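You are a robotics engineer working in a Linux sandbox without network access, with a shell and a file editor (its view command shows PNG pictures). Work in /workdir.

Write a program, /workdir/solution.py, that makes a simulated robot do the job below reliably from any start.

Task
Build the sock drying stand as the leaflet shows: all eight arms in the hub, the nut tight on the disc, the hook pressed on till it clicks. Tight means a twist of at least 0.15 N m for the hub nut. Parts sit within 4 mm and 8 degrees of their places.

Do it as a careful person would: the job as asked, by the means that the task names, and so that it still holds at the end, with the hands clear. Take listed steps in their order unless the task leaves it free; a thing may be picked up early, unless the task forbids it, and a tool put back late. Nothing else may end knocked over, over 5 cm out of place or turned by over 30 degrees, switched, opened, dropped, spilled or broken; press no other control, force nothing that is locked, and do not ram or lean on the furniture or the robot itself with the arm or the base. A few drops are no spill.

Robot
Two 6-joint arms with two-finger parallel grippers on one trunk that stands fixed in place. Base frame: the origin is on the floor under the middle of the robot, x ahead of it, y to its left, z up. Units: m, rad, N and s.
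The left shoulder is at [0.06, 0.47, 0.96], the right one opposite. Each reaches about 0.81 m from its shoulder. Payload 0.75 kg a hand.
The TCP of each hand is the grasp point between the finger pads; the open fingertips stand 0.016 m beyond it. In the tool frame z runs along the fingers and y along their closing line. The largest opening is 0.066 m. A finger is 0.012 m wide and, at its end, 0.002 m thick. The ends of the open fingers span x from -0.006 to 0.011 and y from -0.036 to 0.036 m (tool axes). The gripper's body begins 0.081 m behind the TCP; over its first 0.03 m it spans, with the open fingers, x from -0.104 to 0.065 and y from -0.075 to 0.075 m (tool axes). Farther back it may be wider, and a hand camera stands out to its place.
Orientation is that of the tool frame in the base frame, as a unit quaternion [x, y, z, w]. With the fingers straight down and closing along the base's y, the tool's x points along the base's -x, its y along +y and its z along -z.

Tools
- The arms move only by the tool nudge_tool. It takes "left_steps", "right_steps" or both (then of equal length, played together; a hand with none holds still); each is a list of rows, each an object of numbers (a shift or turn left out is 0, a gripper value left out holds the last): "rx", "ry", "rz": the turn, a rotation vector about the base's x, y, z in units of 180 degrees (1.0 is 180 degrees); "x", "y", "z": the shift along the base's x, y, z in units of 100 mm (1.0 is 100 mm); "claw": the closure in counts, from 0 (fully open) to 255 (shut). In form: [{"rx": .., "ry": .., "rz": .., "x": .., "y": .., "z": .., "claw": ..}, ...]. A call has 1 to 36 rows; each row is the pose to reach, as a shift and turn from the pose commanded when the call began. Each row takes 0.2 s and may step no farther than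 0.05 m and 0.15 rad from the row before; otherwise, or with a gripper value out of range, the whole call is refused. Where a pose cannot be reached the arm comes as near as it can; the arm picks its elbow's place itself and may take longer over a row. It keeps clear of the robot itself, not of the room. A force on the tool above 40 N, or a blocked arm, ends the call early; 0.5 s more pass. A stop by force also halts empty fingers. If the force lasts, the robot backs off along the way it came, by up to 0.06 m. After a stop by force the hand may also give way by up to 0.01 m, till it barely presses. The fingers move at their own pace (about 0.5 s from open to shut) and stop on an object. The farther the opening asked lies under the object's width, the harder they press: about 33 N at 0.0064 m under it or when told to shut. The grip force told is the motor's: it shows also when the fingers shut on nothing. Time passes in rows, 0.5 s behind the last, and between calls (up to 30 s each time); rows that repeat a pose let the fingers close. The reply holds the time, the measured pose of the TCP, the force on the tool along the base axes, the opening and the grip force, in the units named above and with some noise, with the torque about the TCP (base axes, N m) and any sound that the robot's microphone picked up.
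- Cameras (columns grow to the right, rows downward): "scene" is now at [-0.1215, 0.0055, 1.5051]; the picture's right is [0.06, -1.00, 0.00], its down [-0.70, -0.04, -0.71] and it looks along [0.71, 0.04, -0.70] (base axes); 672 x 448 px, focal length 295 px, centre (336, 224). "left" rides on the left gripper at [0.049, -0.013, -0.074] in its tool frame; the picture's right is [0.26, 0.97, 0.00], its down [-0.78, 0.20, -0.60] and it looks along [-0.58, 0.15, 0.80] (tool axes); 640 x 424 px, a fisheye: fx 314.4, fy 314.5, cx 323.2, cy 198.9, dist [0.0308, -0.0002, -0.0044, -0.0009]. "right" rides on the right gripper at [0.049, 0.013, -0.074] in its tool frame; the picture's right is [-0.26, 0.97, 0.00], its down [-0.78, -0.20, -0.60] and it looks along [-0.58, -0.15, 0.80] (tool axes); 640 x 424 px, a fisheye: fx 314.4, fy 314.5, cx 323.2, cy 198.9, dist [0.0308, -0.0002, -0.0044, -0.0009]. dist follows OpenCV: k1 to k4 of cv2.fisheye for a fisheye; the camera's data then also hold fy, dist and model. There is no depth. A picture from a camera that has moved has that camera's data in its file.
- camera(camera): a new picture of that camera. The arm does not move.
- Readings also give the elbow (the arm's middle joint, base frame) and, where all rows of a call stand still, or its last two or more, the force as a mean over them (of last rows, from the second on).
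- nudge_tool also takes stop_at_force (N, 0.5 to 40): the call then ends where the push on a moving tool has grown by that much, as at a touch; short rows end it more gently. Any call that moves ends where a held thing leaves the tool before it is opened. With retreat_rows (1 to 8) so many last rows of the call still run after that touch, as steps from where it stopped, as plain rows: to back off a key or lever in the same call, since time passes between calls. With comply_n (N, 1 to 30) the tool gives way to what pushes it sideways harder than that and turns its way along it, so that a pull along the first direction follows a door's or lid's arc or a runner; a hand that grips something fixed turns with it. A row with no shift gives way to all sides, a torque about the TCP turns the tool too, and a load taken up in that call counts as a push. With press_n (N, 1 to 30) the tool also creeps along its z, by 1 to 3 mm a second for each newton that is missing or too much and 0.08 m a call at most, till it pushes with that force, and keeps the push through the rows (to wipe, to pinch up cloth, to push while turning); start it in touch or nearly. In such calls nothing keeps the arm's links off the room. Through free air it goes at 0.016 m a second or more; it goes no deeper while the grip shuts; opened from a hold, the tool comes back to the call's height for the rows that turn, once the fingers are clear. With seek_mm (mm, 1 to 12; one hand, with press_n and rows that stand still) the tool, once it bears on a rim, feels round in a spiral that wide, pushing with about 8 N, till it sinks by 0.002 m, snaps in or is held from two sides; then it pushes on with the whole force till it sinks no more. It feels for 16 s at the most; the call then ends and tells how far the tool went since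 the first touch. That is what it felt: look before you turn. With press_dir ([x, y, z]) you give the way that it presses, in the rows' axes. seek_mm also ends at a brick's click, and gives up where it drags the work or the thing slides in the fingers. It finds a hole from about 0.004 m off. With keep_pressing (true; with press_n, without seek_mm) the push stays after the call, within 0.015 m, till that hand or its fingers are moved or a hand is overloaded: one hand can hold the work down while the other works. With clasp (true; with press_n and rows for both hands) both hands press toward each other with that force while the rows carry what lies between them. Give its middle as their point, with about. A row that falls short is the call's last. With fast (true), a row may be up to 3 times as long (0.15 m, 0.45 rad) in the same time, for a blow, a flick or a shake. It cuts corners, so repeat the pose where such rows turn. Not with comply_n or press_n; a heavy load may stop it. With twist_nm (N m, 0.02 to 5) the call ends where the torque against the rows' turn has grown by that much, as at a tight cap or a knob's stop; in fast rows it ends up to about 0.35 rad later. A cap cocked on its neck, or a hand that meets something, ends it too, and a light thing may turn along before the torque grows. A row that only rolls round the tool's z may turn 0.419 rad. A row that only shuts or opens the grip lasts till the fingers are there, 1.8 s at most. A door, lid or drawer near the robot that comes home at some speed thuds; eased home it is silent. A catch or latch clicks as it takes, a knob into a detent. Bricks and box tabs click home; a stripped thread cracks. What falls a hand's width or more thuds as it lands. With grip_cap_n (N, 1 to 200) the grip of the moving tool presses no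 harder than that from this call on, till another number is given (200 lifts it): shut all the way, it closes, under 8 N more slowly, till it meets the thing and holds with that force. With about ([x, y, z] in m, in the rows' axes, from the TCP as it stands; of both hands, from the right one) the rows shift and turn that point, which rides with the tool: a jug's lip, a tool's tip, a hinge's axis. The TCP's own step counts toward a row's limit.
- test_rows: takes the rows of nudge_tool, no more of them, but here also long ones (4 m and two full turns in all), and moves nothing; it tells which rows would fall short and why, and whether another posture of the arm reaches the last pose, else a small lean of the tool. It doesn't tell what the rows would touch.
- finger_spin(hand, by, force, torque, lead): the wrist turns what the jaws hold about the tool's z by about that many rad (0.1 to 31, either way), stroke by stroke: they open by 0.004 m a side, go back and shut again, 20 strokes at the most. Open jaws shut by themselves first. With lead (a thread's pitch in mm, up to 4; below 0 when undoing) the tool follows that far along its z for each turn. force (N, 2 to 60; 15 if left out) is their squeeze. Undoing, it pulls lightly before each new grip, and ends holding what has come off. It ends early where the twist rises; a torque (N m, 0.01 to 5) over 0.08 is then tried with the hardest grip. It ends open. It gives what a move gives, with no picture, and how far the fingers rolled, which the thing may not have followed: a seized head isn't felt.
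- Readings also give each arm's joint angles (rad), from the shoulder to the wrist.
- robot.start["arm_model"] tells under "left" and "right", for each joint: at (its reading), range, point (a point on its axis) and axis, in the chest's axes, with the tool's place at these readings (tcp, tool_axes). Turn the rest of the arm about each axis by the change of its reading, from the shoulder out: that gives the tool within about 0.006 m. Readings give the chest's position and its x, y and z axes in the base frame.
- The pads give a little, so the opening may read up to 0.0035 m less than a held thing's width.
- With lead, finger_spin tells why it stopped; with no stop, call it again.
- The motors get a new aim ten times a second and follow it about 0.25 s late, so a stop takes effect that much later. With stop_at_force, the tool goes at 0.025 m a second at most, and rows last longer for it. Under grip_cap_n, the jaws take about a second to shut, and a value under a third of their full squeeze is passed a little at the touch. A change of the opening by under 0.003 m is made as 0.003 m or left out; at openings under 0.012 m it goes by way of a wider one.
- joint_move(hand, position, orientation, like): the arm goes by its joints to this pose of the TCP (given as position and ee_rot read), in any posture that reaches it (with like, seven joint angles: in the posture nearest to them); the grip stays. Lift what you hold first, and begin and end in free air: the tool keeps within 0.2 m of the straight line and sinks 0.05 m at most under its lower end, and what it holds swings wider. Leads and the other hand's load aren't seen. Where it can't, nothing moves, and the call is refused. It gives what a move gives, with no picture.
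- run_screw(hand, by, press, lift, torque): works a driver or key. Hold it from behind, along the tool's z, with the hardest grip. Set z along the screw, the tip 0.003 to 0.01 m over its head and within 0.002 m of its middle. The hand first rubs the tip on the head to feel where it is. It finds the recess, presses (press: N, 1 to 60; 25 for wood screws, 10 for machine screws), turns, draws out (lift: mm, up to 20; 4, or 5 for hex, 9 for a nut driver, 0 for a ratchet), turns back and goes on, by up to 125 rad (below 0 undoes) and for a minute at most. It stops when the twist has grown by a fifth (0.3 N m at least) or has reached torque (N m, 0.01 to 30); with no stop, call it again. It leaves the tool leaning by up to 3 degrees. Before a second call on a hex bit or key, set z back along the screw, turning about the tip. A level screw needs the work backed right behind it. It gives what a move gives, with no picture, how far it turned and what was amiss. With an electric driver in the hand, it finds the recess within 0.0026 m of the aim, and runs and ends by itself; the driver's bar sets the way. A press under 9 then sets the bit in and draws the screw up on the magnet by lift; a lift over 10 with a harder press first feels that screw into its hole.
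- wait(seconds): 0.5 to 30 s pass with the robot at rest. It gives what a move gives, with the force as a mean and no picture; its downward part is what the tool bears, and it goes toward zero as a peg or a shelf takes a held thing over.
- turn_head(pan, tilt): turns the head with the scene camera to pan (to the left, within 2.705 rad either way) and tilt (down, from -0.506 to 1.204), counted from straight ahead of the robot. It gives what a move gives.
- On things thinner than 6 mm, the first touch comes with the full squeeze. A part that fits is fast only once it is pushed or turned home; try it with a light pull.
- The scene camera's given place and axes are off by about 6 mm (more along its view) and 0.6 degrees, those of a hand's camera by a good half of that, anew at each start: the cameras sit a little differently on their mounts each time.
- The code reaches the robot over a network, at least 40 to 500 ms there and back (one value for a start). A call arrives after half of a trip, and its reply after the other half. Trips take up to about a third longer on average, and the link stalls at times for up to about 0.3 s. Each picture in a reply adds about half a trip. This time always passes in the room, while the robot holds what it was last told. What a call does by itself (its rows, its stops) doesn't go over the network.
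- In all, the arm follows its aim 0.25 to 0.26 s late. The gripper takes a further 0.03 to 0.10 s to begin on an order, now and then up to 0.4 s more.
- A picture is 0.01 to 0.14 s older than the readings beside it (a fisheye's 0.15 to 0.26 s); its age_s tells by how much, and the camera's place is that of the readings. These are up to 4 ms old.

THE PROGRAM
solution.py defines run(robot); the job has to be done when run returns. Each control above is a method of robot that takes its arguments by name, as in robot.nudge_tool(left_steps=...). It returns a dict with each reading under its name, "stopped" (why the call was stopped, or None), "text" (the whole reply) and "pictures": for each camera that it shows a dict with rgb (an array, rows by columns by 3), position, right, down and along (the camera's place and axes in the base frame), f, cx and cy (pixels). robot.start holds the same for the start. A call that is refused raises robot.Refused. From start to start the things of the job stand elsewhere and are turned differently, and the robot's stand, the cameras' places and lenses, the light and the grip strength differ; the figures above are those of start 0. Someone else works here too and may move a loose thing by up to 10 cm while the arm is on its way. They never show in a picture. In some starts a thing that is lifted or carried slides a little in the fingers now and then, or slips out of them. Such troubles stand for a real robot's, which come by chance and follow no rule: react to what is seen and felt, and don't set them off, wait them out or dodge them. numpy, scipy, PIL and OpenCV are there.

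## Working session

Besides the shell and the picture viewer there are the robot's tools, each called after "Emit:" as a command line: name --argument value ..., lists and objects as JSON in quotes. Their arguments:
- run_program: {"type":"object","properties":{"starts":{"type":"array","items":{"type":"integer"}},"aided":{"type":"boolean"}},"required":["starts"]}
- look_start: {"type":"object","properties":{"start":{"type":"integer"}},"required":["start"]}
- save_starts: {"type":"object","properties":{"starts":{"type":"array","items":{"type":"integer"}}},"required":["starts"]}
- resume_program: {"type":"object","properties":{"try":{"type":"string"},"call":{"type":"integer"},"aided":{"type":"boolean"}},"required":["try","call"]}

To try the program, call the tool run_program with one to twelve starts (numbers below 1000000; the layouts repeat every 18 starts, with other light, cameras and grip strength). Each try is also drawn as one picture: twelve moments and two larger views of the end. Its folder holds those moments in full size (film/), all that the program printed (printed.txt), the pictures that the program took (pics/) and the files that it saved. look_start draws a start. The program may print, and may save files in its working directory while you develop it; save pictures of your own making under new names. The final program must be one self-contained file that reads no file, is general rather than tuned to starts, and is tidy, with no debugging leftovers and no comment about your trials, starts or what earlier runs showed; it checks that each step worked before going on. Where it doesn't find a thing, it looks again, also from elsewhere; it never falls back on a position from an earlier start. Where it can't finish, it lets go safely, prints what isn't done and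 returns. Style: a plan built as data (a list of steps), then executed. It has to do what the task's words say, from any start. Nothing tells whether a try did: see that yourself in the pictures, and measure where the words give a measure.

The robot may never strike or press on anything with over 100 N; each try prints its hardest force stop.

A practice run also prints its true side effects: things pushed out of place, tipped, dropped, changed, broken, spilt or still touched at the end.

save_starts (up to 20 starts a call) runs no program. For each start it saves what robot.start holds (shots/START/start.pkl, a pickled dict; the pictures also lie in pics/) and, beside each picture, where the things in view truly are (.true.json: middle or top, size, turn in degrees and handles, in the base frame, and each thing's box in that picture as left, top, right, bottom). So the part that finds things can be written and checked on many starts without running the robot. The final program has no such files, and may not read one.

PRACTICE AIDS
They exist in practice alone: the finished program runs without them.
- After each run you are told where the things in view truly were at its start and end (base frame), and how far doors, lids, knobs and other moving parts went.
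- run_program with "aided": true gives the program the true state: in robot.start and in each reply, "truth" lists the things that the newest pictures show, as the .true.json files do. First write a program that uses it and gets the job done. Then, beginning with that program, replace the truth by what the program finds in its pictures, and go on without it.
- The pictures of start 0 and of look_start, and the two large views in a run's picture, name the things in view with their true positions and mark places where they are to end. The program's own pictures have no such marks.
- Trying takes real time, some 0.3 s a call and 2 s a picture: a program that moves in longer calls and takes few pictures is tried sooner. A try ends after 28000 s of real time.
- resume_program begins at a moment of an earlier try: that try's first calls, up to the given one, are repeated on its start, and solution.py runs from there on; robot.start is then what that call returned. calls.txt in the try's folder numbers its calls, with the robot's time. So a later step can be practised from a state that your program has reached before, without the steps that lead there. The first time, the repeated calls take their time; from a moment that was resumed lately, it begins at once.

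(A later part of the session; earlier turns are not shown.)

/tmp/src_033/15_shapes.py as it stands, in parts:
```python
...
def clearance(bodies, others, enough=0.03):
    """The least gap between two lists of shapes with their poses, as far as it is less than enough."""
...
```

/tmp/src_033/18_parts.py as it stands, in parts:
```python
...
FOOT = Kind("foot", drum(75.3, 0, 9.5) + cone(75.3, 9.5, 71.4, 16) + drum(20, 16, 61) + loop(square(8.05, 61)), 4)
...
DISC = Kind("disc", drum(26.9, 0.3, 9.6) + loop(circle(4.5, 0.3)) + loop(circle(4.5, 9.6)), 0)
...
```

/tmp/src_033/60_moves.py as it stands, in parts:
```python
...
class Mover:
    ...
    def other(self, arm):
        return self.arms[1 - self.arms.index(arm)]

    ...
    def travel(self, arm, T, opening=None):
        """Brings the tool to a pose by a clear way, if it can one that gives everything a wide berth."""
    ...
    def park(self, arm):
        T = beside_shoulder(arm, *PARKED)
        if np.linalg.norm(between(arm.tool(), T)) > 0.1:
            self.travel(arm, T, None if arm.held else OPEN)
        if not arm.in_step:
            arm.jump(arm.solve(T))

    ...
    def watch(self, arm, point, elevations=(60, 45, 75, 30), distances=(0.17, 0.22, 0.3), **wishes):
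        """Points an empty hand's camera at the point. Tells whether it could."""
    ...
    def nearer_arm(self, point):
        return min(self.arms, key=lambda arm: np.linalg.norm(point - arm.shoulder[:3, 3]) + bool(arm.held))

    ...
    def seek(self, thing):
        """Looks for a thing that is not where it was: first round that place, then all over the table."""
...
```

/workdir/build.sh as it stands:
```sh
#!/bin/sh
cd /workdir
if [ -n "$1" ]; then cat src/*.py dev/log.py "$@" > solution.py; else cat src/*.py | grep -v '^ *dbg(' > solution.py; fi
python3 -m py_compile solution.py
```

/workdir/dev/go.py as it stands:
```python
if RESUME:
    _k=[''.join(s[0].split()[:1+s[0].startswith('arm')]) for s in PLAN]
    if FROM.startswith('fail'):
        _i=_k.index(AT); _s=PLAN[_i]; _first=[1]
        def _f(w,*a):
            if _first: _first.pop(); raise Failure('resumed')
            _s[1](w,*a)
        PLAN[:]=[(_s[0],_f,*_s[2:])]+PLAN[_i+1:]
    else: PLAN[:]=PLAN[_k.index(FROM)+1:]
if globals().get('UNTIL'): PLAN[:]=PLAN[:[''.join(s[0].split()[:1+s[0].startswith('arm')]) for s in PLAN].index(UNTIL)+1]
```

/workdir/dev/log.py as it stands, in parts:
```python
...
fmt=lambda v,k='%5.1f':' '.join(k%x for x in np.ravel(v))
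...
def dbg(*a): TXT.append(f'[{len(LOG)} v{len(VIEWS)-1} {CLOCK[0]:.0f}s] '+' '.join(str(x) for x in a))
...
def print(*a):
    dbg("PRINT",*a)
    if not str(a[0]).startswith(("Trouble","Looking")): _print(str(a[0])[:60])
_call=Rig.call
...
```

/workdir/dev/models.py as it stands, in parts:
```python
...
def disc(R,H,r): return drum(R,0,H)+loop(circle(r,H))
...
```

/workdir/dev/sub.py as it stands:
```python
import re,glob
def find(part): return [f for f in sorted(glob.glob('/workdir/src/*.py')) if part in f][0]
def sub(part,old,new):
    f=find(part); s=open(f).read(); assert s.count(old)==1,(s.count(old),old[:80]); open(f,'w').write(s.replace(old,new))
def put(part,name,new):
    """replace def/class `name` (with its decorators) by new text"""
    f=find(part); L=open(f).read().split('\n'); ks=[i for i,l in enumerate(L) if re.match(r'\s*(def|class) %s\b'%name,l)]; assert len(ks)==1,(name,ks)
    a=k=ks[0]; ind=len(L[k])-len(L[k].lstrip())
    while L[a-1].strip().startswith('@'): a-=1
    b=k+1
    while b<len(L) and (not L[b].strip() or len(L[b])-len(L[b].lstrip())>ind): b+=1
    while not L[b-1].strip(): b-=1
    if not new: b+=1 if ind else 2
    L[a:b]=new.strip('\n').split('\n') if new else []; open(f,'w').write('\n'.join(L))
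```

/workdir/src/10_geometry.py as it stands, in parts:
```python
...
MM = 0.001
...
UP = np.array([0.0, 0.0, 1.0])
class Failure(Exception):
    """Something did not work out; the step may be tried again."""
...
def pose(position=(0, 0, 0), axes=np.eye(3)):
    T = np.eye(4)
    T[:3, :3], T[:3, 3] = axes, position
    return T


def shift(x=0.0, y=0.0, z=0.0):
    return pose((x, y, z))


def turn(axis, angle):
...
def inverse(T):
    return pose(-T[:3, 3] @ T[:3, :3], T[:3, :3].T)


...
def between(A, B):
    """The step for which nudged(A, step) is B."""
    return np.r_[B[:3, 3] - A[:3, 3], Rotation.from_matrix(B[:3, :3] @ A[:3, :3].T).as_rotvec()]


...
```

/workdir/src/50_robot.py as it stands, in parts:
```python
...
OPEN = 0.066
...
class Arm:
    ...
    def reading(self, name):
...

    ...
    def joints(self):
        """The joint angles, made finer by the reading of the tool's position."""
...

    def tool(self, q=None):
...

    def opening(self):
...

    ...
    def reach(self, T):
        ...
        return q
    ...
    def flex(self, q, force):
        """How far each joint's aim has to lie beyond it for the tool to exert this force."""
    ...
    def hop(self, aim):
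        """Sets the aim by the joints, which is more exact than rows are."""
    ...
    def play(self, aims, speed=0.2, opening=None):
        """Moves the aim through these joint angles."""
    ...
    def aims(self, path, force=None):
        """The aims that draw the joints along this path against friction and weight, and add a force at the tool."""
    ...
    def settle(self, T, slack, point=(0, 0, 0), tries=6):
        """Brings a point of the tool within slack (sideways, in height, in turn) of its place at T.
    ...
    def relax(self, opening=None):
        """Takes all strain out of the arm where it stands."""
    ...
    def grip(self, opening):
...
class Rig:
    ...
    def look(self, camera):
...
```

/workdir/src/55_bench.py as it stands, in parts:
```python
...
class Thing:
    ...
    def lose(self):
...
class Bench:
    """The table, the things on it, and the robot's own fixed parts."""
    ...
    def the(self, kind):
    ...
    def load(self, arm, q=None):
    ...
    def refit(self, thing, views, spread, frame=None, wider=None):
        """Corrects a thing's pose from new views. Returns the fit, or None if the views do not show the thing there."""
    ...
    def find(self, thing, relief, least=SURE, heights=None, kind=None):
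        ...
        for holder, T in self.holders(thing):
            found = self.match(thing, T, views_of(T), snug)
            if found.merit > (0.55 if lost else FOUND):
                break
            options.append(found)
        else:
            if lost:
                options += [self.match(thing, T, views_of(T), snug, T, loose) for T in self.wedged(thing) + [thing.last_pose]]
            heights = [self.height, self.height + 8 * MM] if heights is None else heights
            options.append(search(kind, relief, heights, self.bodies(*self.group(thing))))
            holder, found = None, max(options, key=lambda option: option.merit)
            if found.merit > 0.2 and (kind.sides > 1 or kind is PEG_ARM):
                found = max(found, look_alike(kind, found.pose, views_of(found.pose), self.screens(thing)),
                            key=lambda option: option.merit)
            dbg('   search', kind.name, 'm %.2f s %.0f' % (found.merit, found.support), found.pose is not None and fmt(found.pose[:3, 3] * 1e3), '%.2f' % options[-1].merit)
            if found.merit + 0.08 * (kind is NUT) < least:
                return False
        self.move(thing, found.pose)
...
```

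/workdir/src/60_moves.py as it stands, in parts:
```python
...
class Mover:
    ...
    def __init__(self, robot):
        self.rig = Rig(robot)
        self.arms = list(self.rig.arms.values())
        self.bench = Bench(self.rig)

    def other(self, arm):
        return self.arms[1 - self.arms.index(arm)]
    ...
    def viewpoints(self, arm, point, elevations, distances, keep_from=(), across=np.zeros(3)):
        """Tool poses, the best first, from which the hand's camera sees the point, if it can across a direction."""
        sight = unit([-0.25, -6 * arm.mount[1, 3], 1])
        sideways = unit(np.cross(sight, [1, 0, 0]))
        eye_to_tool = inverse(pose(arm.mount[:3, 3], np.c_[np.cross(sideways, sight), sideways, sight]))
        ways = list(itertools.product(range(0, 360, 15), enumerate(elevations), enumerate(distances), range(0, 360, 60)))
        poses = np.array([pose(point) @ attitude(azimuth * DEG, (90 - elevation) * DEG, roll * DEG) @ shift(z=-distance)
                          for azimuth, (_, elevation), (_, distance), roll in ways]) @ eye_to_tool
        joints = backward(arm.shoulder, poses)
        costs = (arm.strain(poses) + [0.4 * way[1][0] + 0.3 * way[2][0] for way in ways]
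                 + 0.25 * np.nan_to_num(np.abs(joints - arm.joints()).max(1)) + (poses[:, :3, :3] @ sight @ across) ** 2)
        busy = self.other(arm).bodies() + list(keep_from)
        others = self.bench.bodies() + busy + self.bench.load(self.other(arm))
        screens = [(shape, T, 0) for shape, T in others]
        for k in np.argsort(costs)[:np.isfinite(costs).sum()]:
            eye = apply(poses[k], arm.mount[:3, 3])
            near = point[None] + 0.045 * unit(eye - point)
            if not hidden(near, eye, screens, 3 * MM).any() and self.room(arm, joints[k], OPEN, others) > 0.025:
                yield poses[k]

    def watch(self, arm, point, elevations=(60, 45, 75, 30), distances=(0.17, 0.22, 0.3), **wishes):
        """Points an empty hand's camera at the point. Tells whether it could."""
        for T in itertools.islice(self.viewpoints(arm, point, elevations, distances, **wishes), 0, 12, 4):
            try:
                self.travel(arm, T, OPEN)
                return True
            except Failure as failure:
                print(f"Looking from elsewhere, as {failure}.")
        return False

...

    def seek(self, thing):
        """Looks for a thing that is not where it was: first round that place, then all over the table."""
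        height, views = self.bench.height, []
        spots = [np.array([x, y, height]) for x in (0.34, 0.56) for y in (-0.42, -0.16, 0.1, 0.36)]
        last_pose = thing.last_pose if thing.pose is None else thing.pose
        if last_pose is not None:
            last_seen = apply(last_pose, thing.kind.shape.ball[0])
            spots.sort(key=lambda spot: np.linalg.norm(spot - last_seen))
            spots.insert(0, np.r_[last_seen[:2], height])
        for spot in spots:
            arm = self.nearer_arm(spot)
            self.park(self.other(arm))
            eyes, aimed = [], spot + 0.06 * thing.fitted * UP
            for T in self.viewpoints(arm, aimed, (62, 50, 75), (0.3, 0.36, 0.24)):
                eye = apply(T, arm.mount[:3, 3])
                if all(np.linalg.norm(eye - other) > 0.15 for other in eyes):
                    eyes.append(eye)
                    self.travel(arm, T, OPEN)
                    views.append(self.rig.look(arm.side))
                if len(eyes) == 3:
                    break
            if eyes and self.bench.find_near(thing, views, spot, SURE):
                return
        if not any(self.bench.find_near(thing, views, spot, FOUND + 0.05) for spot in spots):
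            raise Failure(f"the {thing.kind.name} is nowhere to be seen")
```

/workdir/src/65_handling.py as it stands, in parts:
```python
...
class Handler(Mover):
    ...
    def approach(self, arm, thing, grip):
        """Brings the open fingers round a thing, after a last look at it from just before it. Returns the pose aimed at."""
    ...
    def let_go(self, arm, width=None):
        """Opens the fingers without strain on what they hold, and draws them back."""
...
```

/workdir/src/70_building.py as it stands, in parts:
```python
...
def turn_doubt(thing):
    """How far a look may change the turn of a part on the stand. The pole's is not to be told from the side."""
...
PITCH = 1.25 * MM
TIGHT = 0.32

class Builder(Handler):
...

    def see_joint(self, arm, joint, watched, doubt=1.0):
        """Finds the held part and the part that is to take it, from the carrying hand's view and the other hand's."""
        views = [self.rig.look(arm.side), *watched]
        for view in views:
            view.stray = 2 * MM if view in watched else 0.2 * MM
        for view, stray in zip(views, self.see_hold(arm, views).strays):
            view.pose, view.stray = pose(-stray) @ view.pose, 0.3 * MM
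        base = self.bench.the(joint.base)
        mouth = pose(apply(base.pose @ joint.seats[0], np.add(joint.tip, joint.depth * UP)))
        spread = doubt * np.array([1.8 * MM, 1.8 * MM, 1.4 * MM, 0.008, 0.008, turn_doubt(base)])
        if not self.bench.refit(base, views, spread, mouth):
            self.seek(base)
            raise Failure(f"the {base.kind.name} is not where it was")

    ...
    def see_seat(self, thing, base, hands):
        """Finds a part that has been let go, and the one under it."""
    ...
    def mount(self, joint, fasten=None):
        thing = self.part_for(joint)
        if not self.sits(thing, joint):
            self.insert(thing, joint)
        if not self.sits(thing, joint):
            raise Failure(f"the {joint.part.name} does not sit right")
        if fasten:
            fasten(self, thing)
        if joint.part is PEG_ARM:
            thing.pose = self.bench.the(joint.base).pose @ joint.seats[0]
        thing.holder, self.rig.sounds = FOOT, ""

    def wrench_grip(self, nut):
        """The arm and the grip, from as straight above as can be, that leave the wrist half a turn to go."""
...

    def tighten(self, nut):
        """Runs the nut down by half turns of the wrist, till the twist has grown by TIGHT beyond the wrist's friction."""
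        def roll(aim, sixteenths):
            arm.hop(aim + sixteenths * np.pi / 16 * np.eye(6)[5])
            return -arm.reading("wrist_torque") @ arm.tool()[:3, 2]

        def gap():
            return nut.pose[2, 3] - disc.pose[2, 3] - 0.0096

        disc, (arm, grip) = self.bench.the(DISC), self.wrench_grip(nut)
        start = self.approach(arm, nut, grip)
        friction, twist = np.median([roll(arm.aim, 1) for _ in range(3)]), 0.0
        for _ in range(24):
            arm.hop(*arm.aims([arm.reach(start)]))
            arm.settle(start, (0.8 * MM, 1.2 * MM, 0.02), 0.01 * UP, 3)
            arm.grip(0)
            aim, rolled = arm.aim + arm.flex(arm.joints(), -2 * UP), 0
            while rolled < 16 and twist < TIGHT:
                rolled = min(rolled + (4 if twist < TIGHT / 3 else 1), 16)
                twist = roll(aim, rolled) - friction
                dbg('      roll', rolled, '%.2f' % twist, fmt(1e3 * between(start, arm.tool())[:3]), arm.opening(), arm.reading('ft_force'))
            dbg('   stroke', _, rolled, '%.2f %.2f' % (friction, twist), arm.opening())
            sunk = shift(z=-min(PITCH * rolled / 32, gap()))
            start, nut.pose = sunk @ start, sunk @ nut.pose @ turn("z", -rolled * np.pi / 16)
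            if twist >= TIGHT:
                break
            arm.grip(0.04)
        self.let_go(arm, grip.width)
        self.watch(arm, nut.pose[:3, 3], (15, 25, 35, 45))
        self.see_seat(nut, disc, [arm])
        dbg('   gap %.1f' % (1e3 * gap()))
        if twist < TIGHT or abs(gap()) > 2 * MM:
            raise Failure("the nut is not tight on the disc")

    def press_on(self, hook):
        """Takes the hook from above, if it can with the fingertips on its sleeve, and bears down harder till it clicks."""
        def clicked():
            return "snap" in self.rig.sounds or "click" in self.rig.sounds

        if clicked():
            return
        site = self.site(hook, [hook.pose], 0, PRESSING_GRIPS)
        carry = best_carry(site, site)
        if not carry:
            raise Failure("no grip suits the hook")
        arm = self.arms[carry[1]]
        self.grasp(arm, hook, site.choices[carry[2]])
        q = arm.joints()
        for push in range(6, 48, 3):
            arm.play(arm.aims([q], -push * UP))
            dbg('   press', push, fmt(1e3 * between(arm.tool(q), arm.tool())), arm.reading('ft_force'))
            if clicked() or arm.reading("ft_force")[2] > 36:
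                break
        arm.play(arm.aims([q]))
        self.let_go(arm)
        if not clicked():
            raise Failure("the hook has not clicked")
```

```bash
cd /workdir && python3 - <<'E'
exec(open('dev/sub.py').read())
put('70_','tighten','''
    def tighten(self, nut):
        """Runs the nut down by half turns of the wrist, till the twist has grown by TIGHT beyond the wrist's friction.

        The open fingers go back a little higher, so that they do not scrape on the disc."""
        def roll(aim, sixteenths):
            arm.hop(aim + sixteenths * np.pi / 16 * np.eye(6)[5])
            return -arm.reading("wrist_torque") @ arm.tool()[:3, 2]

        def gap():
            return nut.pose[2, 3] - disc.pose[2, 3] - 0.0096

        def gripping():
            return abs(arm.opening() - grip.width) < 3 * MM

        def over(T):
            return arm.aims([arm.reach(shift(z=4 * MM) @ T)])

        disc, (arm, grip) = self.bench.the(DISC), self.wrench_grip(nut)
        start = self.approach(arm, nut, grip)
        friction, twist = np.median([roll(arm.aim, 1) for _ in range(3)]), 0.0
        for _ in range(24):
            arm.hop(*over(start))
            arm.settle(start, (0.8 * MM, 1.2 * MM, 0.02), 0.01 * UP, 4)
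            if np.linalg.norm(between(arm.tool(), start)[:3]) > 6 * MM:
                break
            arm.grip(0)
            aim, rolled = arm.aim, 0
            while rolled < 16 and twist < TIGHT and gripping():
                rolled = min(rolled + (4 if twist < TIGHT / 3 else 1), 16)
                twist = roll(aim, rolled) - friction
                dbg('      roll', rolled, '%.2f' % twist, fmt(1e3 * between(start, arm.tool())[:3]), arm.opening(), arm.reading('ft_force'))
            dbg('   stroke', _, rolled, '%.2f %.2f' % (friction, twist), arm.opening())
            sunk = shift(z=-np.clip(gap(), 0, PITCH * rolled / 32))
            start, nut.pose = sunk @ start, sunk @ nut.pose @ turn("z", -rolled * np.pi / 16)
            if twist >= TIGHT or not gripping():
                break
            arm.play([arm.aim] + over(arm.tool()), opening=0.044)
        tight = twist >= TIGHT and gripping()
        self.let_go(arm, grip.width)
        self.watch(arm, nut.pose[:3, 3], (15, 25, 35, 45))
        self.see_seat(nut, disc, [arm])
        dbg('   gap %.1f' % (1e3 * gap()))
        if not tight or abs(gap()) > 2 * MM:
            raise Failure("the nut is not tight on the disc")
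''')
E
grep -h "settled" runs/033_start4[134]/dbg.txt | wc -l; sed -n '/stroke 0 /,/stroke 12 /p' runs/033_start44/dbg.txt | grep -E 'settled|roll 16|stroke 12' | cut -c1-100 | sed 's/  */ /g'; sed -n '/stroke 11 /,/gap/p' runs/033_start44/dbg.txt | cut -c1-100 | sed 's/  */ /g'
```

```text
218
[517 v124 867s] settled 1 -0.2 0.3 -0.2 1.8 4.7 -5.6 | trim 0 -3 -5 -2 5 -1
[522 v124 874s] roll 16 0.02 -2.3 0.1 -0.2 0.0299 [ 0.5 -2.9 0.1]
[527 v124 881s] settled 2 -0.3 0.3 -1.3 -5.7 -1.0 5.2 | trim 2 -2 11 -1 -2 -2
[532 v124 888s] roll 16 -0.01 -0.8 -0.9 -0.1 0.0299 [ 3.3 -4.8 9.9]
[537 v124 895s] settled 2 0.5 -0.2 0.3 8.9 2.2 6.0 | trim 0 -7 -7 -1 -4 -2
[542 v124 902s] roll 16 -0.00 -1.6 -0.1 1.7 0.0299 [ 4.7 -7.1 1. ]
[547 v124 908s] settled 2 0.2 -0.6 0.4 -5.0 -7.8 5.6 | trim -1 -2 1 2 1 -3
[552 v124 915s] roll 16 0.04 -2.3 -1.9 -1.3 0.0299 [-1.6 2.3 2.6]
[555 v124 920s] settled 1 -0.5 0.5 0.7 1.5 4.6 -1.7 | trim -0 -6 -2 1 0 -4
[560 v124 927s] roll 16 0.03 -1.4 -0.2 -1.2 0.0299 [ 6.8 -9.5 4.2]
[563 v124 932s] settled 1 -0.3 -0.4 -1.0 -4.9 0.6 -6.1 | trim 0 -6 6 1 -7 1
[568 v124 939s] roll 16 -0.01 -1.0 -1.6 0.2 0.0299 [-3.1 1.9 3.2]
[571 v124 945s] settled 1 -0.2 -0.5 1.2 1.9 5.2 -4.3 | trim 1 -4 -8 1 7 -2
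[576 v124 952s] roll 16 0.04 -2.8 0.5 0.1 0.0299 [-4.2 3.5 -0.4]
[581 v124 958s] settled 2 0.7 -0.6 0.8 -8.0 -11.8 2.9 | trim -1 -4 1 5 -4 0
[586 v124 966s] roll 16 0.01 -0.6 -1.3 -0.7 0.0299 [-4.9 3.4 -0.2]
[591 v124 972s] settled 2 -0.5 -0.3 0.6 2.2 2.6 -2.5 | trim -1 -7 -5 3 -1 1
[596 v124 979s] roll 16 0.04 -2.3 0.3 -0.8 0.0299 [ 4.6 -7.4 -0.1]
[601 v124 986s] settled 2 0.7 0.1 1.6 -8.2 -5.7 -1.3 | trim 0 -5 3 1 -2 -0
[606 v124 993s] roll 16 -0.01 -1.4 -0.7 -2.2 0.0299 [-6.7 6.8 -0.6]
[611 v124 1000s] settled 2 0.4 0.2 -1.2 8.9 -1.2 0.3 | trim -2 -3 -0 -1 -2 -0
[616 v124 1007s] roll 16 0.07 -3.1 0.6 0.7 0.0299 [ 3.3 -6.1 1.9]
[618 v124 1012s] settled 0 -0.8 -0.3 -0.2 -1.2 -0.0 -0.8 | trim -3 -5 4 -1 -5 -0
[623 v124 1017s] stroke 12 7 0.10 0.62 0.0292
[616 v124 1007s] stroke 11 16 0.10 0.07 0.0299
[618 v124 1012s] settled 0 -0.8 -0.3 -0.2 -1.2 -0.0 -0.8 | trim -3 -5 4 -1 -5 -0
[620 v124 1014s] roll 4 0.25 1.0 -0.4 0.4 0.0299 [-6.9 7.2 -0.2]
[621 v124 1015s] roll 5 0.25 1.0 -0.7 0.3 0.0299 [-7.6 7.6 -0.2]
[622 v124 1016s] roll 6 0.18 1.5 -0.8 0.3 0.0294 [ 1.5 -1.1 4.1]
[623 v124 1017s] roll 7 0.62 0.8 -0.5 0.1 0.0292 [ 2. -2. 6.2]
[623 v124 1017s] stroke 12 7 0.10 0.62 0.0292
[625 v124 1020s] travel left [0, 11, 1] -1.34 0.19 1.86 1.23 1.06 -1.93 room 28 30 1
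[627 v125 1025s] refit disc m 0.53 s 34 -0.2 0.2 -0.8 0.2 -3.3 0.4 
[627 v125 1025s] refit nut m 0.57 s 53 0.1 0.1 -0.3 1.5 -12.4 -3.1 
[627 v125 1025s] gap 0.5
```

```bash
cd /workdir && python3 - <<'E'
import glob,re,pickle,collections
H=collections.Counter()
for f in sorted(glob.glob('runs/03[1-3]*/dbg.txt')):
    R=[l.split('roll')[1].split() for l in open(f) if ' roll ' in l]
    if R: print(f[5:16],' '.join(f'{r[0]}:{r[1]}' for r in R[-9:]),R[-1][5])
    for c in pickle.load(open(f.replace('dbg.txt','log.pkl'),'rb'))['log']:
        if 'heard' in c['r']: H[str(c['r']['heard'])]+=1
print(H)
E
```

```text
031_start24 16:0.10 4:0.03 8:0.09 12:0.10 16:0.05 4:0.17 5:0.23 6:0.23 7:0.47 0.0298
031_start28 8:0.08 12:0.09 16:0.15 1:0.11 2:0.11 3:0.22 4:0.25 5:0.30 6:0.39 0.0291
031_start29 16:0.04 4:0.04 8:0.04 12:0.04 16:0.08 4:0.20 5:0.22 6:0.27 7:0.36 0.029
031_start30 16:0.02 4:0.04 8:0.03 12:0.04 16:0.13 1:0.13 2:0.08 6:0.29 7:0.38 0.0293
031_start32 5:0.03 9:0.04 13:0.08 16:0.11 1:0.08 5:0.26 6:0.13 7:0.31 8:0.43 0.029
031_start33 12:0.03 16:0.07 4:0.04 8:0.05 12:0.04 16:0.09 4:0.21 5:0.30 6:0.37 0.0291
031_start34 12:0.02 16:0.05 4:0.03 8:0.07 12:0.05 16:0.05 4:0.17 5:0.21 6:0.42 0.0294
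031_start35 4:0.05 8:0.03 12:0.05 16:0.09 4:0.15 5:0.18 6:0.25 7:0.29 8:0.39 0.0291
032_start22 4:0.03 8:0.03 12:0.02 16:0.07 4:0.13 5:0.14 6:0.20 7:0.30 8:0.38 0.0292
032_start31 16:0.03 4:0.04 8:0.13 9:0.06 13:0.07 16:0.10 4:0.20 5:0.25 6:0.35 0.0292
032_start34 16:0.02 4:0.00 8:0.04 12:-0.00 16:0.11 4:0.19 5:0.23 6:0.30 7:0.41 0.0292
032_start36 8:0.03 12:0.07 16:0.13 1:0.12 2:0.15 3:0.18 4:0.23 5:0.27 6:0.54 0.0295
032_start37 16:0.04 4:0.05 8:0.06 12:0.06 16:0.08 4:0.15 5:0.23 6:0.28 7:0.33 0.0291
032_start45 16:0.01 4:0.06 8:0.04 12:0.05 16:0.08 4:0.19 5:0.22 6:0.31 7:0.39 0.0297
032_start49 4:0.01 8:-0.00 12:0.01 16:0.03 4:0.15 5:0.13 6:0.21 7:0.28 8:0.37 0.0292
033_start38 8:0.05 12:-0.04 16:0.03 4:0.01 8:0.02 12:0.02 16:0.06 4:-0.01 8:0.54 0.0293
033_start39 8:0.06 12:0.05 16:0.08 4:0.15 5:0.23 6:0.20 7:0.32 8:0.28 9:0.41 0.029
033_start41 12:0.05 16:0.04 4:0.12 5:0.09 9:0.07 13:0.07 16:0.15 1:0.10 5:0.52 0.0291
033_start42 16:0.04 4:0.00 8:-0.01 12:0.03 16:0.06 4:-0.02 8:-0.01 12:-0.01 16:-0.01 0.0
033_start43 16:0.00 4:0.01 8:0.04 12:0.05 16:0.04 4:0.20 5:0.21 6:0.24 7:0.34 0.029
033_start44 16:-0.01 4:0.05 8:0.03 12:0.04 16:0.07 4:0.25 5:0.25 6:0.18 7:0.62 0.0292
033_start47 16:0.03 4:0.09 8:0.09 12:0.08 16:0.09 4:0.20 5:0.19 6:0.29 7:0.35 0.029
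Counter({'snap': 21, 'pop': 2})
```

```bash
cd /workdir && python3 - <<'E'
import glob,re,pickle,collections,numpy as np
for f in sorted(glob.glob('runs/03[1-3]*/dbg.txt')):
    T=open(f).read().split('\n')
    R=[(int(l[1:].split()[0]),l.split('roll')[1].split()) for l in T if ' roll ' in l]
    L=pickle.load(open(f.replace('dbg.txt','log.pkl'),'rb'))['log']
    if R and f[14:16] in '38 41 44 36 24 32 37 43': print(f[5:16],' '.join(f"{r[0]}:{r[1]}/{(L[k-1]['aim']-L[k-1]['q'])[5]*1e3:.0f}" for k,r in R[-8:]))
    for k,c in enumerate(L):
        if c['r'].get('heard')=='pop':
            print('POP',f[5:16],k+1,c['name'],[ (j+1,x['r']['heard']) for j,x in enumerate(L) if 'heard' in x['r']]); print('\n'.join(re.sub(' +',' ',l)[:120] for l in T if l.startswith('[') and abs(int(l[1:].split()[0])-k-1)<=4))
E
```

```text
031_start24 4:0.03/8 8:0.09/13 12:0.10/13 16:0.05/9 4:0.17/15 5:0.23/16 6:0.23/16 7:0.47/23
POP 031_start29 737 nudge_tool [(736, 'snap'), (737, 'pop')]
[733 v142 1121s] press 15 -0.6 0.1 -0.4 -4.6 -11.2 4.7 [-5.3 -3.8 17.5]
[734 v142 1122s] press 18 -0.3 0.1 -1.7 -8.0 -4.3 6.7 [-5.3 -4. 18.6]
[735 v142 1123s] press 21 0.1 -1.6 -1.7 -14.8 -19.3 7.2 [ 3.6 5.1 17.5]
[736 v142 1124s] TEXT ['heard: snap']
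[736 v142 1124s] press 24 0.7 -1.9 -7.0 -22.6 -17.4 8.5 [-2.2 -1.7 22.1]
[737 v142 1125s] TEXT ['heard: pop']
[739 v142 1128s] MARK hook
[739 v142 1128s] 
[739 v142 1128s] STEP hands clear
[739 v142 1128s] travel right [0, 1] -0.53 -0.37 1.81 0.01 1.70 -0.01 room 19 30 1
[740 v142 1133s] MARK hands
[740 v142 1133s] 
[740 v142 1133s] PRINT The stand is built.
[740 v142 1133s] MARK end
[740 v142 1133s] cpu 109.968581517 wall 2229.6654014587402
031_start32 9:0.04/9 13:0.08/13 16:0.11/10 1:0.08/12 5:0.26/14 6:0.13/11 7:0.31/18 8:0.43/20
POP 031_start34 668 nudge_tool [(667, 'snap'), (668, 'pop')]
[664 v134 1067s] press 24 0.7 -2.6 -4.2 -20.2 -19.4 8.7 [ 0.3 2.2 16. ]
[665 v134 1068s] press 27 0.9 -2.9 -4.4 -22.6 -18.1 5.8 [ 2. 2.5 19.8]
[666 v134 1069s] press 30 0.7 -3.4 -5.4 -26.1 -25.8 12.0 [ 1.3 2.6 21.4]
[667 v134 1070s] TEXT ['heard: snap']
[667 v134 1070s] press 33 0.2 -3.7 -5.9 -32.2 -20.7 8.1 [-6.3 -5.2 21.6]
[668 v134 1071s] TEXT ['heard: pop']
[670 v134 1074s] MARK hook
[670 v134 1074s] 
[670 v134 1074s] STEP hands clear
[670 v134 1074s] travel right [0, 1] -0.51 -0.38 1.82 -0.00 1.70 0.01 room 19 30 1
[671 v134 1079s] MARK hands
[671 v134 1079s] 
[671 v134 1079s] PRINT The stand is built.
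[671 v134 1079s] MARK end
[671 v134 1079s] cpu 107.963002771 wall 2154.6518082618713
032_start36 12:0.07/11 16:0.13/10 1:0.12/8 2:0.15/7 3:0.18/12 4:0.23/12 5:0.27/13 6:0.54/20
032_start37 4:0.05/11 8:0.06/11 12:0.06/9 16:0.08/8 4:0.15/11 5:0.23/17 6:0.28/13 7:0.33/19
033_start38 12:-0.04/10 16:0.03/10 4:0.01/12 8:0.02/8 12:0.02/14 16:0.06/12 4:-0.01/14 8:0.54/29
033_start41 16:0.04/7 4:0.12/9 5:0.09/9 9:0.07/9 13:0.07/10 16:0.15/11 1:0.10/12 5:0.52/24
033_start43 4:0.01/3 8:0.04/9 12:0.05/8 16:0.04/7 4:0.20/18 5:0.21/15 6:0.24/20 7:0.34/19
033_start44 4:0.05/8 8:0.03/4 12:0.04/8 16:0.07/13 4:0.25/13 5:0.25/17 6:0.18/12 7:0.62/26
```

```bash
cd /workdir
python3 - <<'E'
exec(open('dev/sub.py').read())
put('70_','tighten','''
    def tighten(self, nut):
        """Runs the nut down by half turns of the wrist, till the twist stays at TIGHT beyond the wrist's friction.

        The open fingers go back a little higher, so that they do not scrape on the disc."""
        def roll(aim, sixteenths):
            arm.hop(aim + sixteenths * np.pi / 16 * np.eye(6)[5])
            return -arm.reading("wrist_torque") @ arm.tool()[:3, 2]

        def over(T):
            return arm.aims([arm.reach(shift(z=4 * MM) @ T)])

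        def gap():
            return nut.pose[2, 3] - disc.pose[2, 3] - 0.0096

        def gripping():
            return abs(arm.opening() - grip.width) < 3 * MM

        disc, (arm, grip) = self.bench.the(DISC), self.wrench_grip(nut)
        start = self.approach(arm, nut, grip)
        friction, twists, tight = np.median([roll(arm.aim, 1) for _ in range(3)]), [0.0], False
        for _ in range(20):
            arm.hop(*over(start))
            arm.settle(start, (0.8 * MM, 1.2 * MM, 0.02), 0.01 * UP, 4)
            if np.linalg.norm(between(arm.tool(), start)[:3]) > 6 * MM:
                break
            arm.grip(0)
            aim, rolled = arm.aim + arm.flex(arm.joints(), -2 * UP * (gap() > 3 * MM)), 0
            while rolled < 16 and gripping() and not tight:
                rolled = min(rolled + (4 if twists[-1] < 0.4 * TIGHT else 1), 16)
                twists.append(roll(aim, rolled) - friction)
                tight = min(twists[-2:]) >= TIGHT and gripping()
                dbg('      roll', rolled, '%.2f' % twists[-1], fmt(1e3 * between(start, arm.tool())[:3]), arm.opening(), arm.reading('ft_force'))
            dbg('   stroke', _, rolled, '%.2f %.2f' % (friction, twists[-1]), arm.opening())
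            sunk = shift(z=-np.clip(gap(), 0, PITCH * rolled / 32))
            start, nut.pose = sunk @ start, sunk @ nut.pose @ turn("z", -rolled * np.pi / 16)
            if tight or not gripping():
                break
            arm.play([arm.aim] + over(arm.tool()), opening=0.044)
        self.let_go(arm, grip.width)
        self.watch(arm, nut.pose[:3, 3], (15, 25, 35, 45))
        self.see_seat(nut, disc, [arm])
        dbg('   gap %.1f' % (1e3 * gap()))
        if not tight or abs(gap()) > 2 * MM:
            raise Failure("the nut is not tight on the disc")
        print(f"The nut is on the disc, with a twist of about {min(twists[-2:]):.2f} N m.")
''')
sub('70_','TIGHT = 0.32','TIGHT = 0.26')
sub('70_','''            return "snap" in self.rig.sounds or "click" in self.rig.sounds
''','''            since_it_came_off = self.rig.sounds.split("pop")[-1]
            return "snap" in since_it_came_off or "click" in since_it_came_off
''')
sub('70_','''        arm.play(arm.aims([q]))
        self.let_go(arm)''','''        arm.relax()
        self.let_go(arm)''')
sub('70_','''    def see_joint(self''','''    def seek(self, thing):
        """A part that was last seen on the stand may have moved with it, so then the stand is sought first."""
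        foot = self.bench.the(FOOT)
        stand = [(part.kind.shape, part.pose) for part in self.bench.things if part.fitted]
        if not thing.fitted and thing.last_pose is not None and clearance([(thing.kind.shape, thing.last_pose)], stand) < 0.01:
            place = inverse(foot.pose) @ thing.last_pose
            super().seek(foot)
            thing.pose = foot.pose @ place
            if self.inspect(thing, [2 * MM, 2 * MM, 4 * MM, 0.04, 0.04, turn_doubt(thing)], elevations=(20, 30, 45)):
                return
            thing.lose()
        super().seek(thing)

    def see_joint(self''')
put('60_','inspect','''
    def inspect(self, thing, spread, arm=None, **wishes):
        """Takes a close look at a thing. Tells whether it is about where it should be."""
        arm = arm or self.nearer_arm(thing.middle)
        self.park(self.other(arm))
        return self.watch(arm, thing.middle, **wishes) and self.bench.refit(thing, [self.rig.look(arm.side)], spread)
''')
sub('60_','''        self.bench = Bench(self.rig)
''','''        self.bench = Bench(self.rig)
        self.looked_from = []
''')
sub('60_','''from which the hand's camera sees the point, if it can across a direction."""''','''from which the hand's camera sees the point, if it can across a direction.

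        Places that have been looked from in this step come later."""''')
sub('60_','''(poses[:, :3, :3] @ sight @ across) ** 2)
''','''(poses[:, :3, :3] @ sight @ across) ** 2
                 + 0.3 * sum(np.linalg.norm(poses[:, :3, 3] - place, axis=1) < 0.06 for place in self.looked_from))
''')
sub('60_','''                self.travel(arm, T, OPEN)
                return True''','''                self.looked_from.append(T[:3, 3])
                self.travel(arm, T, OPEN)
                return True''')
sub('60_','''                    eyes.append(eye)
''','''                    eyes.append(eye)
                    self.looked_from.append(T[:3, 3])
''')
sub('70_','''        thing.holder, self.rig.sounds = FOOT, ""''','''        thing.holder, self.rig.sounds, self.looked_from = FOOT, "", []''')
E
grep -n "inspect(\|seek(" src/*.py; sed -i 's/startswith(("Trouble","Looking"))/startswith(("Trouble","Looking","The nut is on"))/' dev/log.py; cat dev/resume.py
```

```text
src/60_moves.py:68:            self.seek(self.bench.the(RACK))
src/60_moves.py:171:    def inspect(self, thing, spread, arm=None, **wishes):
src/60_moves.py:177:    def seek(self, thing):
src/65_handling.py:177:                self.seek(thing)
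src/70_building.py:68:                self.seek(foot)
src/70_building.py:90:            if not self.inspect(foot, [9 * MM, 9 * MM, MM, 0.004, 0.004, 0.15], arm):
src/70_building.py:111:    def seek(self, thing):
src/70_building.py:117:            super().seek(foot)
src/70_building.py:119:            if self.inspect(thing, [2 * MM, 2 * MM, 4 * MM, 0.04, 0.04, turn_doubt(thing)], elevations=(20, 30, 45)):
src/70_building.py:122:        super().seek(thing)
src/70_building.py:135:            self.seek(base)
src/70_building.py:238:                self.seek(thing)
src/70_building.py:280:            self.seek(thing)
import sys,pickle,zlib,base64,glob,os
run,name=sys.argv[1:3]; d=sorted(glob.glob(f'/workdir/runs/{run}*'))[0]
P=pickle.load(open(d+'/log.pkl','rb')); S=P['dump']['marks'][name]
base=int(open(d+'/calls.txt').read().strip().split('\n')[-1].split()[0])-len(P['log'])
open('/workdir/dev/state.py','w').write('RESUME=%r\nFROM=%r\n'%(base64.b64encode(zlib.compress(pickle.dumps(S))).decode(),name)); print(os.path.basename(d),'call',S['call']+base)
```

```bash
cd /workdir && python3 - <<'E'
exec(open('dev/sub.py').read())
sub('55_','''            heights = [self.height, self.height + 8 * MM] if heights is None else heights
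''','''            heights = self.height + 8 * MM * np.arange(2 + lost) if heights is None else heights
''')
E
python3 dev/resume.py 033_start42 fail796; echo "AT='nut'" >> dev/state.py; ./build.sh dev/state.py dev/go.py && echo ok; (python3 dev/surveys.py 033_start38 033_start39 033_start41 033_start42 033_start43 033_start44 033_start47 032_start45 032_start49 032_start37 031_start35 031_start33 > /tmp/surveys.txt 2>&1 &)
```

```text
033_start42 call 796
ok
```

Emit:
resume_program --try "033_start42" --call 796 --aided true

```text
start 42: the program ran to its end; ended at 1777 s after 143 calls; force stops 0; side effects: none; picture: runs/034_start42/film.png
truly, at the start (base frame, m): sock stand foot middle [0.571, -0.045, 0.767], turned -135.0 degrees; square pole middle [0.638, -0.423, 0.82], turned -77.0 degrees; sock stand hub middle [0.615, -0.351, 0.794], turned -104.0 degrees; peg arm middle [0.417, 0.183, 0.781], turned -80.0 degrees; peg arm middle [0.452, 0.189, 0.781], turned -80.0 degrees; peg arm middle [0.488, 0.195, 0.781], turned -80.0 degrees; peg arm middle [0.523, 0.202, 0.781], turned -80.0 degrees; peg arm middle [0.559, 0.208, 0.781], turned -80.0 degrees; peg arm middle [0.594, 0.214, 0.781], turned -80.0 degrees; peg arm middle [0.63, 0.22, 0.781], turned -80.0 degrees; peg arm middle [0.665, 0.227, 0.781], turned -80.0 degrees; locking disc middle [0.468, -0.353, 0.75], turned 155.0 degrees; hub nut middle [0.369, -0.394, 0.751], turned -21.0 degrees; sock stand hook middle [0.54, -0.337, 0.752], turned 108.0 degrees; hub board middle [0.54, -0.399, 0.751], turned -77.0 degrees; arm board middle [0.542, 0.201, 0.768], turned -80.0 degrees
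truly, at the end (base frame, m): sock stand foot middle [0.387, 0.001, 0.767], turned -127.0 degrees; square pole middle [0.387, 0.001, 0.828], turned -37.0 degrees; sock stand hub middle [0.387, 0.001, 0.914], turned 53.0 degrees; peg arm middle [0.306, -0.009, 0.909], turned -173.0 degrees; peg arm middle [0.375, 0.082, 0.909], turned 98.0 degrees; peg arm middle [0.435, 0.067, 0.909], turned 54.0 degrees; peg arm middle [0.322, 0.05, 0.909], turned 143.0 degrees; peg arm middle [0.399, -0.079, 0.909], turned -81.0 degrees; peg arm middle [0.338, -0.063, 0.909], turned -128.0 degrees; peg arm middle [0.467, 0.014, 0.909], turned 9.0 degrees; peg arm middle [0.451, -0.049, 0.909], turned -38.0 degrees; locking disc middle [0.387, 0.001, 0.946], turned 30.0 degrees; hub nut middle [0.387, 0.001, 0.965], turned 176.0 degrees; sock stand hook middle [0.386, 0.001, 1.001], turned -173.0 degrees
The stand is built.
```

```bash
cd /workdir; grep -Ev 'travel|MARK|feel|\] $' runs/034_start42/dbg.txt | cut -c1-120 | sed 's/  */ /g' | head -90; cat /tmp/surveys.txt
```

```text
[0 v-1 0s] STEP nut tight on the disc
[0 v-1 0s] PRINT Trouble with 'nut tight on the disc': resumed.
[6 v2 1507s] stand m 0.38 s 1071 22.2 2.7 0.1 2.8 1.6 -576.8
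[8 v3 1516s] refit nut m 0.44 s 33 1.3 0.2 -0.9 16.4 -13.3 4.9 
[8 v3 1516s] sits -0.7 -1.2 -7.9 -8.9 25.8 535.6
[8 v3 1516s] sits -0.7 -1.2 -7.9 -8.9 25.8 535.6
[8 v3 1516s] grasp nut right lean 7 x up 0.01 skew 0 cost 0.0
[11 v4 1527s] refit nut m 0.40 s 60 -1.5 -0.2 0.6 -3.4 0.4 33.2 
[14 v4 1532s] settled 1 -0.1 0.1 0.6 -1.2 -2.7 -0.1 | trim -2 -0 -4 -1 3 2
[18 v4 1537s] settled 1 0.9 0.3 -0.2 1.4 -10.7 0.4 | trim 0 -5 5 5 -1 -0
[23 v4 1543s] settled 1 -0.0 -0.3 0.0 -0.1 0.6 -6.0 | trim -0 -4 3 4 0 -2
[25 v4 1547s] roll 4 0.42 1.9 -5.6 0.1 0.0285 [6.7 3. 3.7]
[26 v4 1549s] roll 5 0.21 1.6 -5.6 0.6 0.0258 [6.1 4.8 5. ]
[26 v4 1549s] stroke 0 5 0.10 0.21 0.0258
[30 v5 1557s] refit disc m 0.58 s 43 -1.9 -0.6 0.5 8.2 0.0 0.3 
[30 v5 1557s] refit nut m 0.50 s 48 -1.1 -0.4 1.2 9.0 2.6 1.9 
[30 v5 1557s] gap 0.3
[30 v5 1557s] PRINT Trouble with 'nut tight on the disc': the nut is not tight on the disc.
[30 v5 1557s] sits -0.0 -1.5 -6.7 -18.4 15.1 -411.2
[30 v5 1557s] sits -0.0 -1.5 -6.7 -18.4 15.1 -411.2
[30 v5 1557s] grasp nut right lean 7 x up -0.01 skew 0 cost 0.0
[32 v6 1562s] refit nut m 0.41 s 58 -0.6 -0.3 -0.2 -4.6 -1.6 45.3 
[34 v6 1565s] settled 0 -0.5 0.2 1.3 4.9 1.9 3.7 | trim -1 -3 2 5 -2 -4
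[36 v6 1567s] settled 0 0.8 -0.2 -0.9 0.4 -1.1 -5.7 | trim -2 -3 5 4 -6 1
[43 v6 1576s] settled 3 -0.0 -0.0 1.2 9.4 -4.5 -1.4 | trim -2 -4 5 5 -2 -1
[45 v6 1579s] roll 4 0.34 4.2 -3.7 -0.3 0.0258 [3.3 1.2 9. ]
[45 v6 1579s] stroke 0 4 0.12 0.34 0.0258
[49 v7 1586s] refit disc m 0.61 s 45 -0.8 -0.4 0.0 6.5 1.7 -0.2 
[49 v7 1586s] refit nut m 0.48 s 46 -0.2 -0.3 0.4 6.1 3.4 -0.0 
[49 v7 1586s] gap 0.3
[49 v7 1586s] PRINT Trouble with 'nut tight on the disc': the nut is not tight on the disc.
[49 v7 1586s] sits 0.1 -1.4 -6.7 -18.9 7.6 -1151.1
[49 v7 1586s] sits 0.1 -1.4 -6.7 -18.9 7.6 -1151.1
[49 v7 1586s] grasp nut right lean 7 x up -0.00 skew 0 cost 0.0
[51 v8 1591s] refit nut m 0.39 s 56 -0.3 0.0 -0.2 -3.2 -0.2 11.9 
[53 v8 1594s] settled 0 -0.7 0.9 2.1 4.2 -1.7 -1.8 | trim 2 -2 -3 1 0 4
[56 v8 1598s] settled 1 0.2 -1.0 0.0 -1.8 -0.4 -2.3 | trim 1 -5 0 -1 9 -0
[61 v8 1604s] settled 1 0.1 0.2 -1.1 0.1 3.9 -0.4 | trim -0 0 -5 3 5 -2
[63 v8 1608s] roll 4 0.42 -1.1 -2.7 0.6 0.0285 [4.1 3.7 1.7]
[64 v8 1609s] roll 5 0.31 -2.5 -2.6 0.7 0.0261 [ 1.8 0.5 -0.9]
[64 v8 1609s] stroke 0 5 0.09 0.31 0.0261
[68 v9 1616s] refit disc m 0.14 s 11 -1.1 2.8 -0.9 -1.7 -1.1 0.4 
[68 v9 1616s] refit nut m 0.23 s 20 0.8 -1.8 14.8 -8.5 103.1 -1.1 
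[74 v12 1634s] stand m 0.40 s 1255 -4.9 4.0 -0.8 -20.3 0.4 -334.6
[76 v13 1649s] refit nut m 0.45 s 46 0.8 -0.7 0.5 8.3 -7.1 2.1 
[76 v13 1649s] gap 0.5
[76 v13 1649s] PRINT The nut is on the disc, with a twist of about 0.31 N m.
[76 v13 1649s] STEP hook pressed on till it clicks
[76 v13 1649s] fetch hook None
[76 v13 1649s] relay 1.2450054660676502 (1, 28) (1, 25) 519.0 -572.3 747.2
[76 v13 1649s] grasp hook right lean 90 x up -1.00 skew 0 cost 0.4
[78 v14 1655s] refit hook m 0.70 s 77 0.7 0.7 0.3 -1.5 8.9 -1.0 
[81 v14 1660s] settled 1 1.0 -0.6 0.6 -6.3 -8.9 1.7 | trim 2 -3 1 -1 -5 2
[85 v14 1664s] settled 1 -2.1 -0.8 -0.8 0.2 4.4 -0.1 | trim 1 -6 5 -1 -4 0
[86 v14 1666s] shut 0.0171 32.7 2.8 0.4 0.9 -2.6 -6.9 -1.4
[89 v15 1673s] wider m 0.48 s 43 -0.1 -0.5 0.5 58.1 -50.2 -3.0
[89 v15 1673s] refit hook m 0.48 s 43 -0.1 -0.5 0.5 58.1 -50.2 -3.0 
[92 v15 1678s] settled 1 -0.4 -0.1 0.2 -6.9 1.9 2.8 | trim 3 -1 -2 -5 3 4
[95 v15 1683s] fetch hook (0.5915585120101374, 1, 25, [0, 8])
[95 v15 1683s] grasp hook right lean 60 x up -0.87 skew 0 cost 0.0
[97 v16 1686s] refit hook m 0.52 s 59 0.1 -1.7 -0.2 -0.1 -1.2 -17.5 
[99 v16 1689s] settled 0 1.2 -0.2 1.4 -6.6 -6.2 6.6 | trim 2 -3 -2 -2 -1 -5
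[101 v16 1692s] settled 0 -0.4 0.4 -0.4 6.4 2.3 -0.3 | trim 0 -0 -3 -1 4 -4
[102 v16 1693s] shut 0.0171 33.1 0.7 0.1 0.5 -2.6 -2.4 2.9
[107 v18 1709s] refit hook m 0.53 s 76 -0.5 0.1 -0.7 12.6 15.4 -1.9 
[107 v18 1709s] refit nut m 0.38 s 86 -0.2 0.4 0.2 -0.2 3.4 27.8 
[109 v18 1712s] settled 0 -0.1 -0.4 0.7 -0.7 -0.6 -0.8 | trim -0 -2 1 -2 -0 2
[113 v21 1721s] refit hook m 0.53 s 108 -0.2 -0.2 -0.1 -4.6 6.1 -3.7 
[113 v21 1721s] refit nut m 0.41 s 123 -0.1 -1.6 -0.0 -1.2 1.0 12.4 
[115 v21 1724s] settled 2 0.4 0.3 0.4 -2.9 -0.4 -2.7 | trim -1 -3 -3 -9 -3 3
[119 v21 1729s] push 1.0 1.8 -0.2 0.8 1.1 -8.1 -4.8 [-1.3 -1.2 4.2]
[120 v21 1730s] push 1.0 0.6 -0.0 0.5 2.1 -2.5 -0.0 [-2.5 -2.4 4.5]
[124 v23 1734s] refit nut m 0.45 s 72 -0.3 1.0 -0.2 -0.3 -0.3 4.0 
[124 v23 1734s] refit hook m 0.63 s 113 -0.1 0.5 -0.5 -6.1 18.2 -53.6 
[124 v23 1734s] sits -0.1 -1.0 0.2 18.0 -8.5 2036.9
[124 v23 1734s] grasp hook right lean 20 x up 0.34 skew 0 cost 0.4
[127 v24 1748s] refit hook m 0.52 s 29 -0.2 -0.7 0.2 2.3 -1.3 -27.9 
[129 v24 1751s] settled 0 -0.1 0.3 1.1 6.5 -1.2 1.9 | trim -0 -6 7 2 -8 0
[133 v24 1756s] settled 1 0.6 -0.5 -1.0 -13.4 -14.2 -9.5 | trim -3 0 6 2 -4 1
[134 v24 1757s] shut 0.0048 33.2 -0.4 0.3 1.0 13.8 14.9 9.0
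[135 v24 1759s] press 6 -0.5 -0.6 -0.2 1.5 -1.6 4.8 [1.5 3.6 6.6]
[136 v24 1760s] press 9 0.3 0.1 -0.6 3.6 0.7 -2.4 [-4.6 -7.4 9. ]
[137 v24 1762s] TEXT ['heard: snap']
[137 v24 1762s] press 12 0.5 0.6 -1.3 2.8 0.5 0.7 [-3.1 -5.1 12. ]
[140 v24 1767s] STEP hands clear
[143 v24 1776s] PRINT The stand is built.
[143 v24 1776s] rss 252 cpu 21.811597446 wall 442.22996258735657
033_start38 pole.43 hub.55 disc.65 nut.51 hook.52 arms .62 8 45s
033_start39 pole.56 hub.58 disc.71 nut.51 hook.54 arms .51 8 41s
033_start41 pole.56 hub.54 disc.77 nut.56 hook.77 arms .53 8 44s
033_start42 pole.39 hub.53 disc.71 nut.44 hook.78 arms .53 8 42s
033_start43 pole.43 hub.48 disc.69 nut.47 hook.76 arms .55 8 42s
033_start44 pole.42 hub.50 disc.71 nut.47 hook.81 arms .62 8 41s
033_start47 pole.51 hub.62 disc.79 nut.52 hook.61 arms .56 8 40s
032_start45 pole.40 hub.52 disc.66 nut.00!MISS hook.82 arms .58 8 43s
032_start49 pole.53 hub.56 disc.76 nut.55 hook.69 arms .58 8 42s
032_start37 pole.49 hub.54 disc.70 nut.52 hook.74 arms .60 8 43s
031_start35 pole.49 hub.59 disc.69 nut.54 hook.73 arms .52 8 42s
031_start33 pole.44 hub.60 disc.75 nut.45 hook.72 arms .62 8 38s
```

```bash
cd /workdir && python3 - <<'E'
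exec(open('dev/sub.py').read())
sub('70_','''                rolled = min(rolled + (4 if twists[-1] < 0.4 * TIGHT else 1), 16)
''','''                runs_freely = len(twists) > 1 and twists[-1] < 0.4 * TIGHT
                rolled = min(rolled + (1 if not runs_freely else 2 if gap() < MM else 4), 16)
''')
sub('70_','return abs(arm.opening() - grip.width) < 3 * MM','return abs(arm.opening() - grip.width) < 5 * MM')
E
./build.sh dev/go.py
```

```text
(no output)
```

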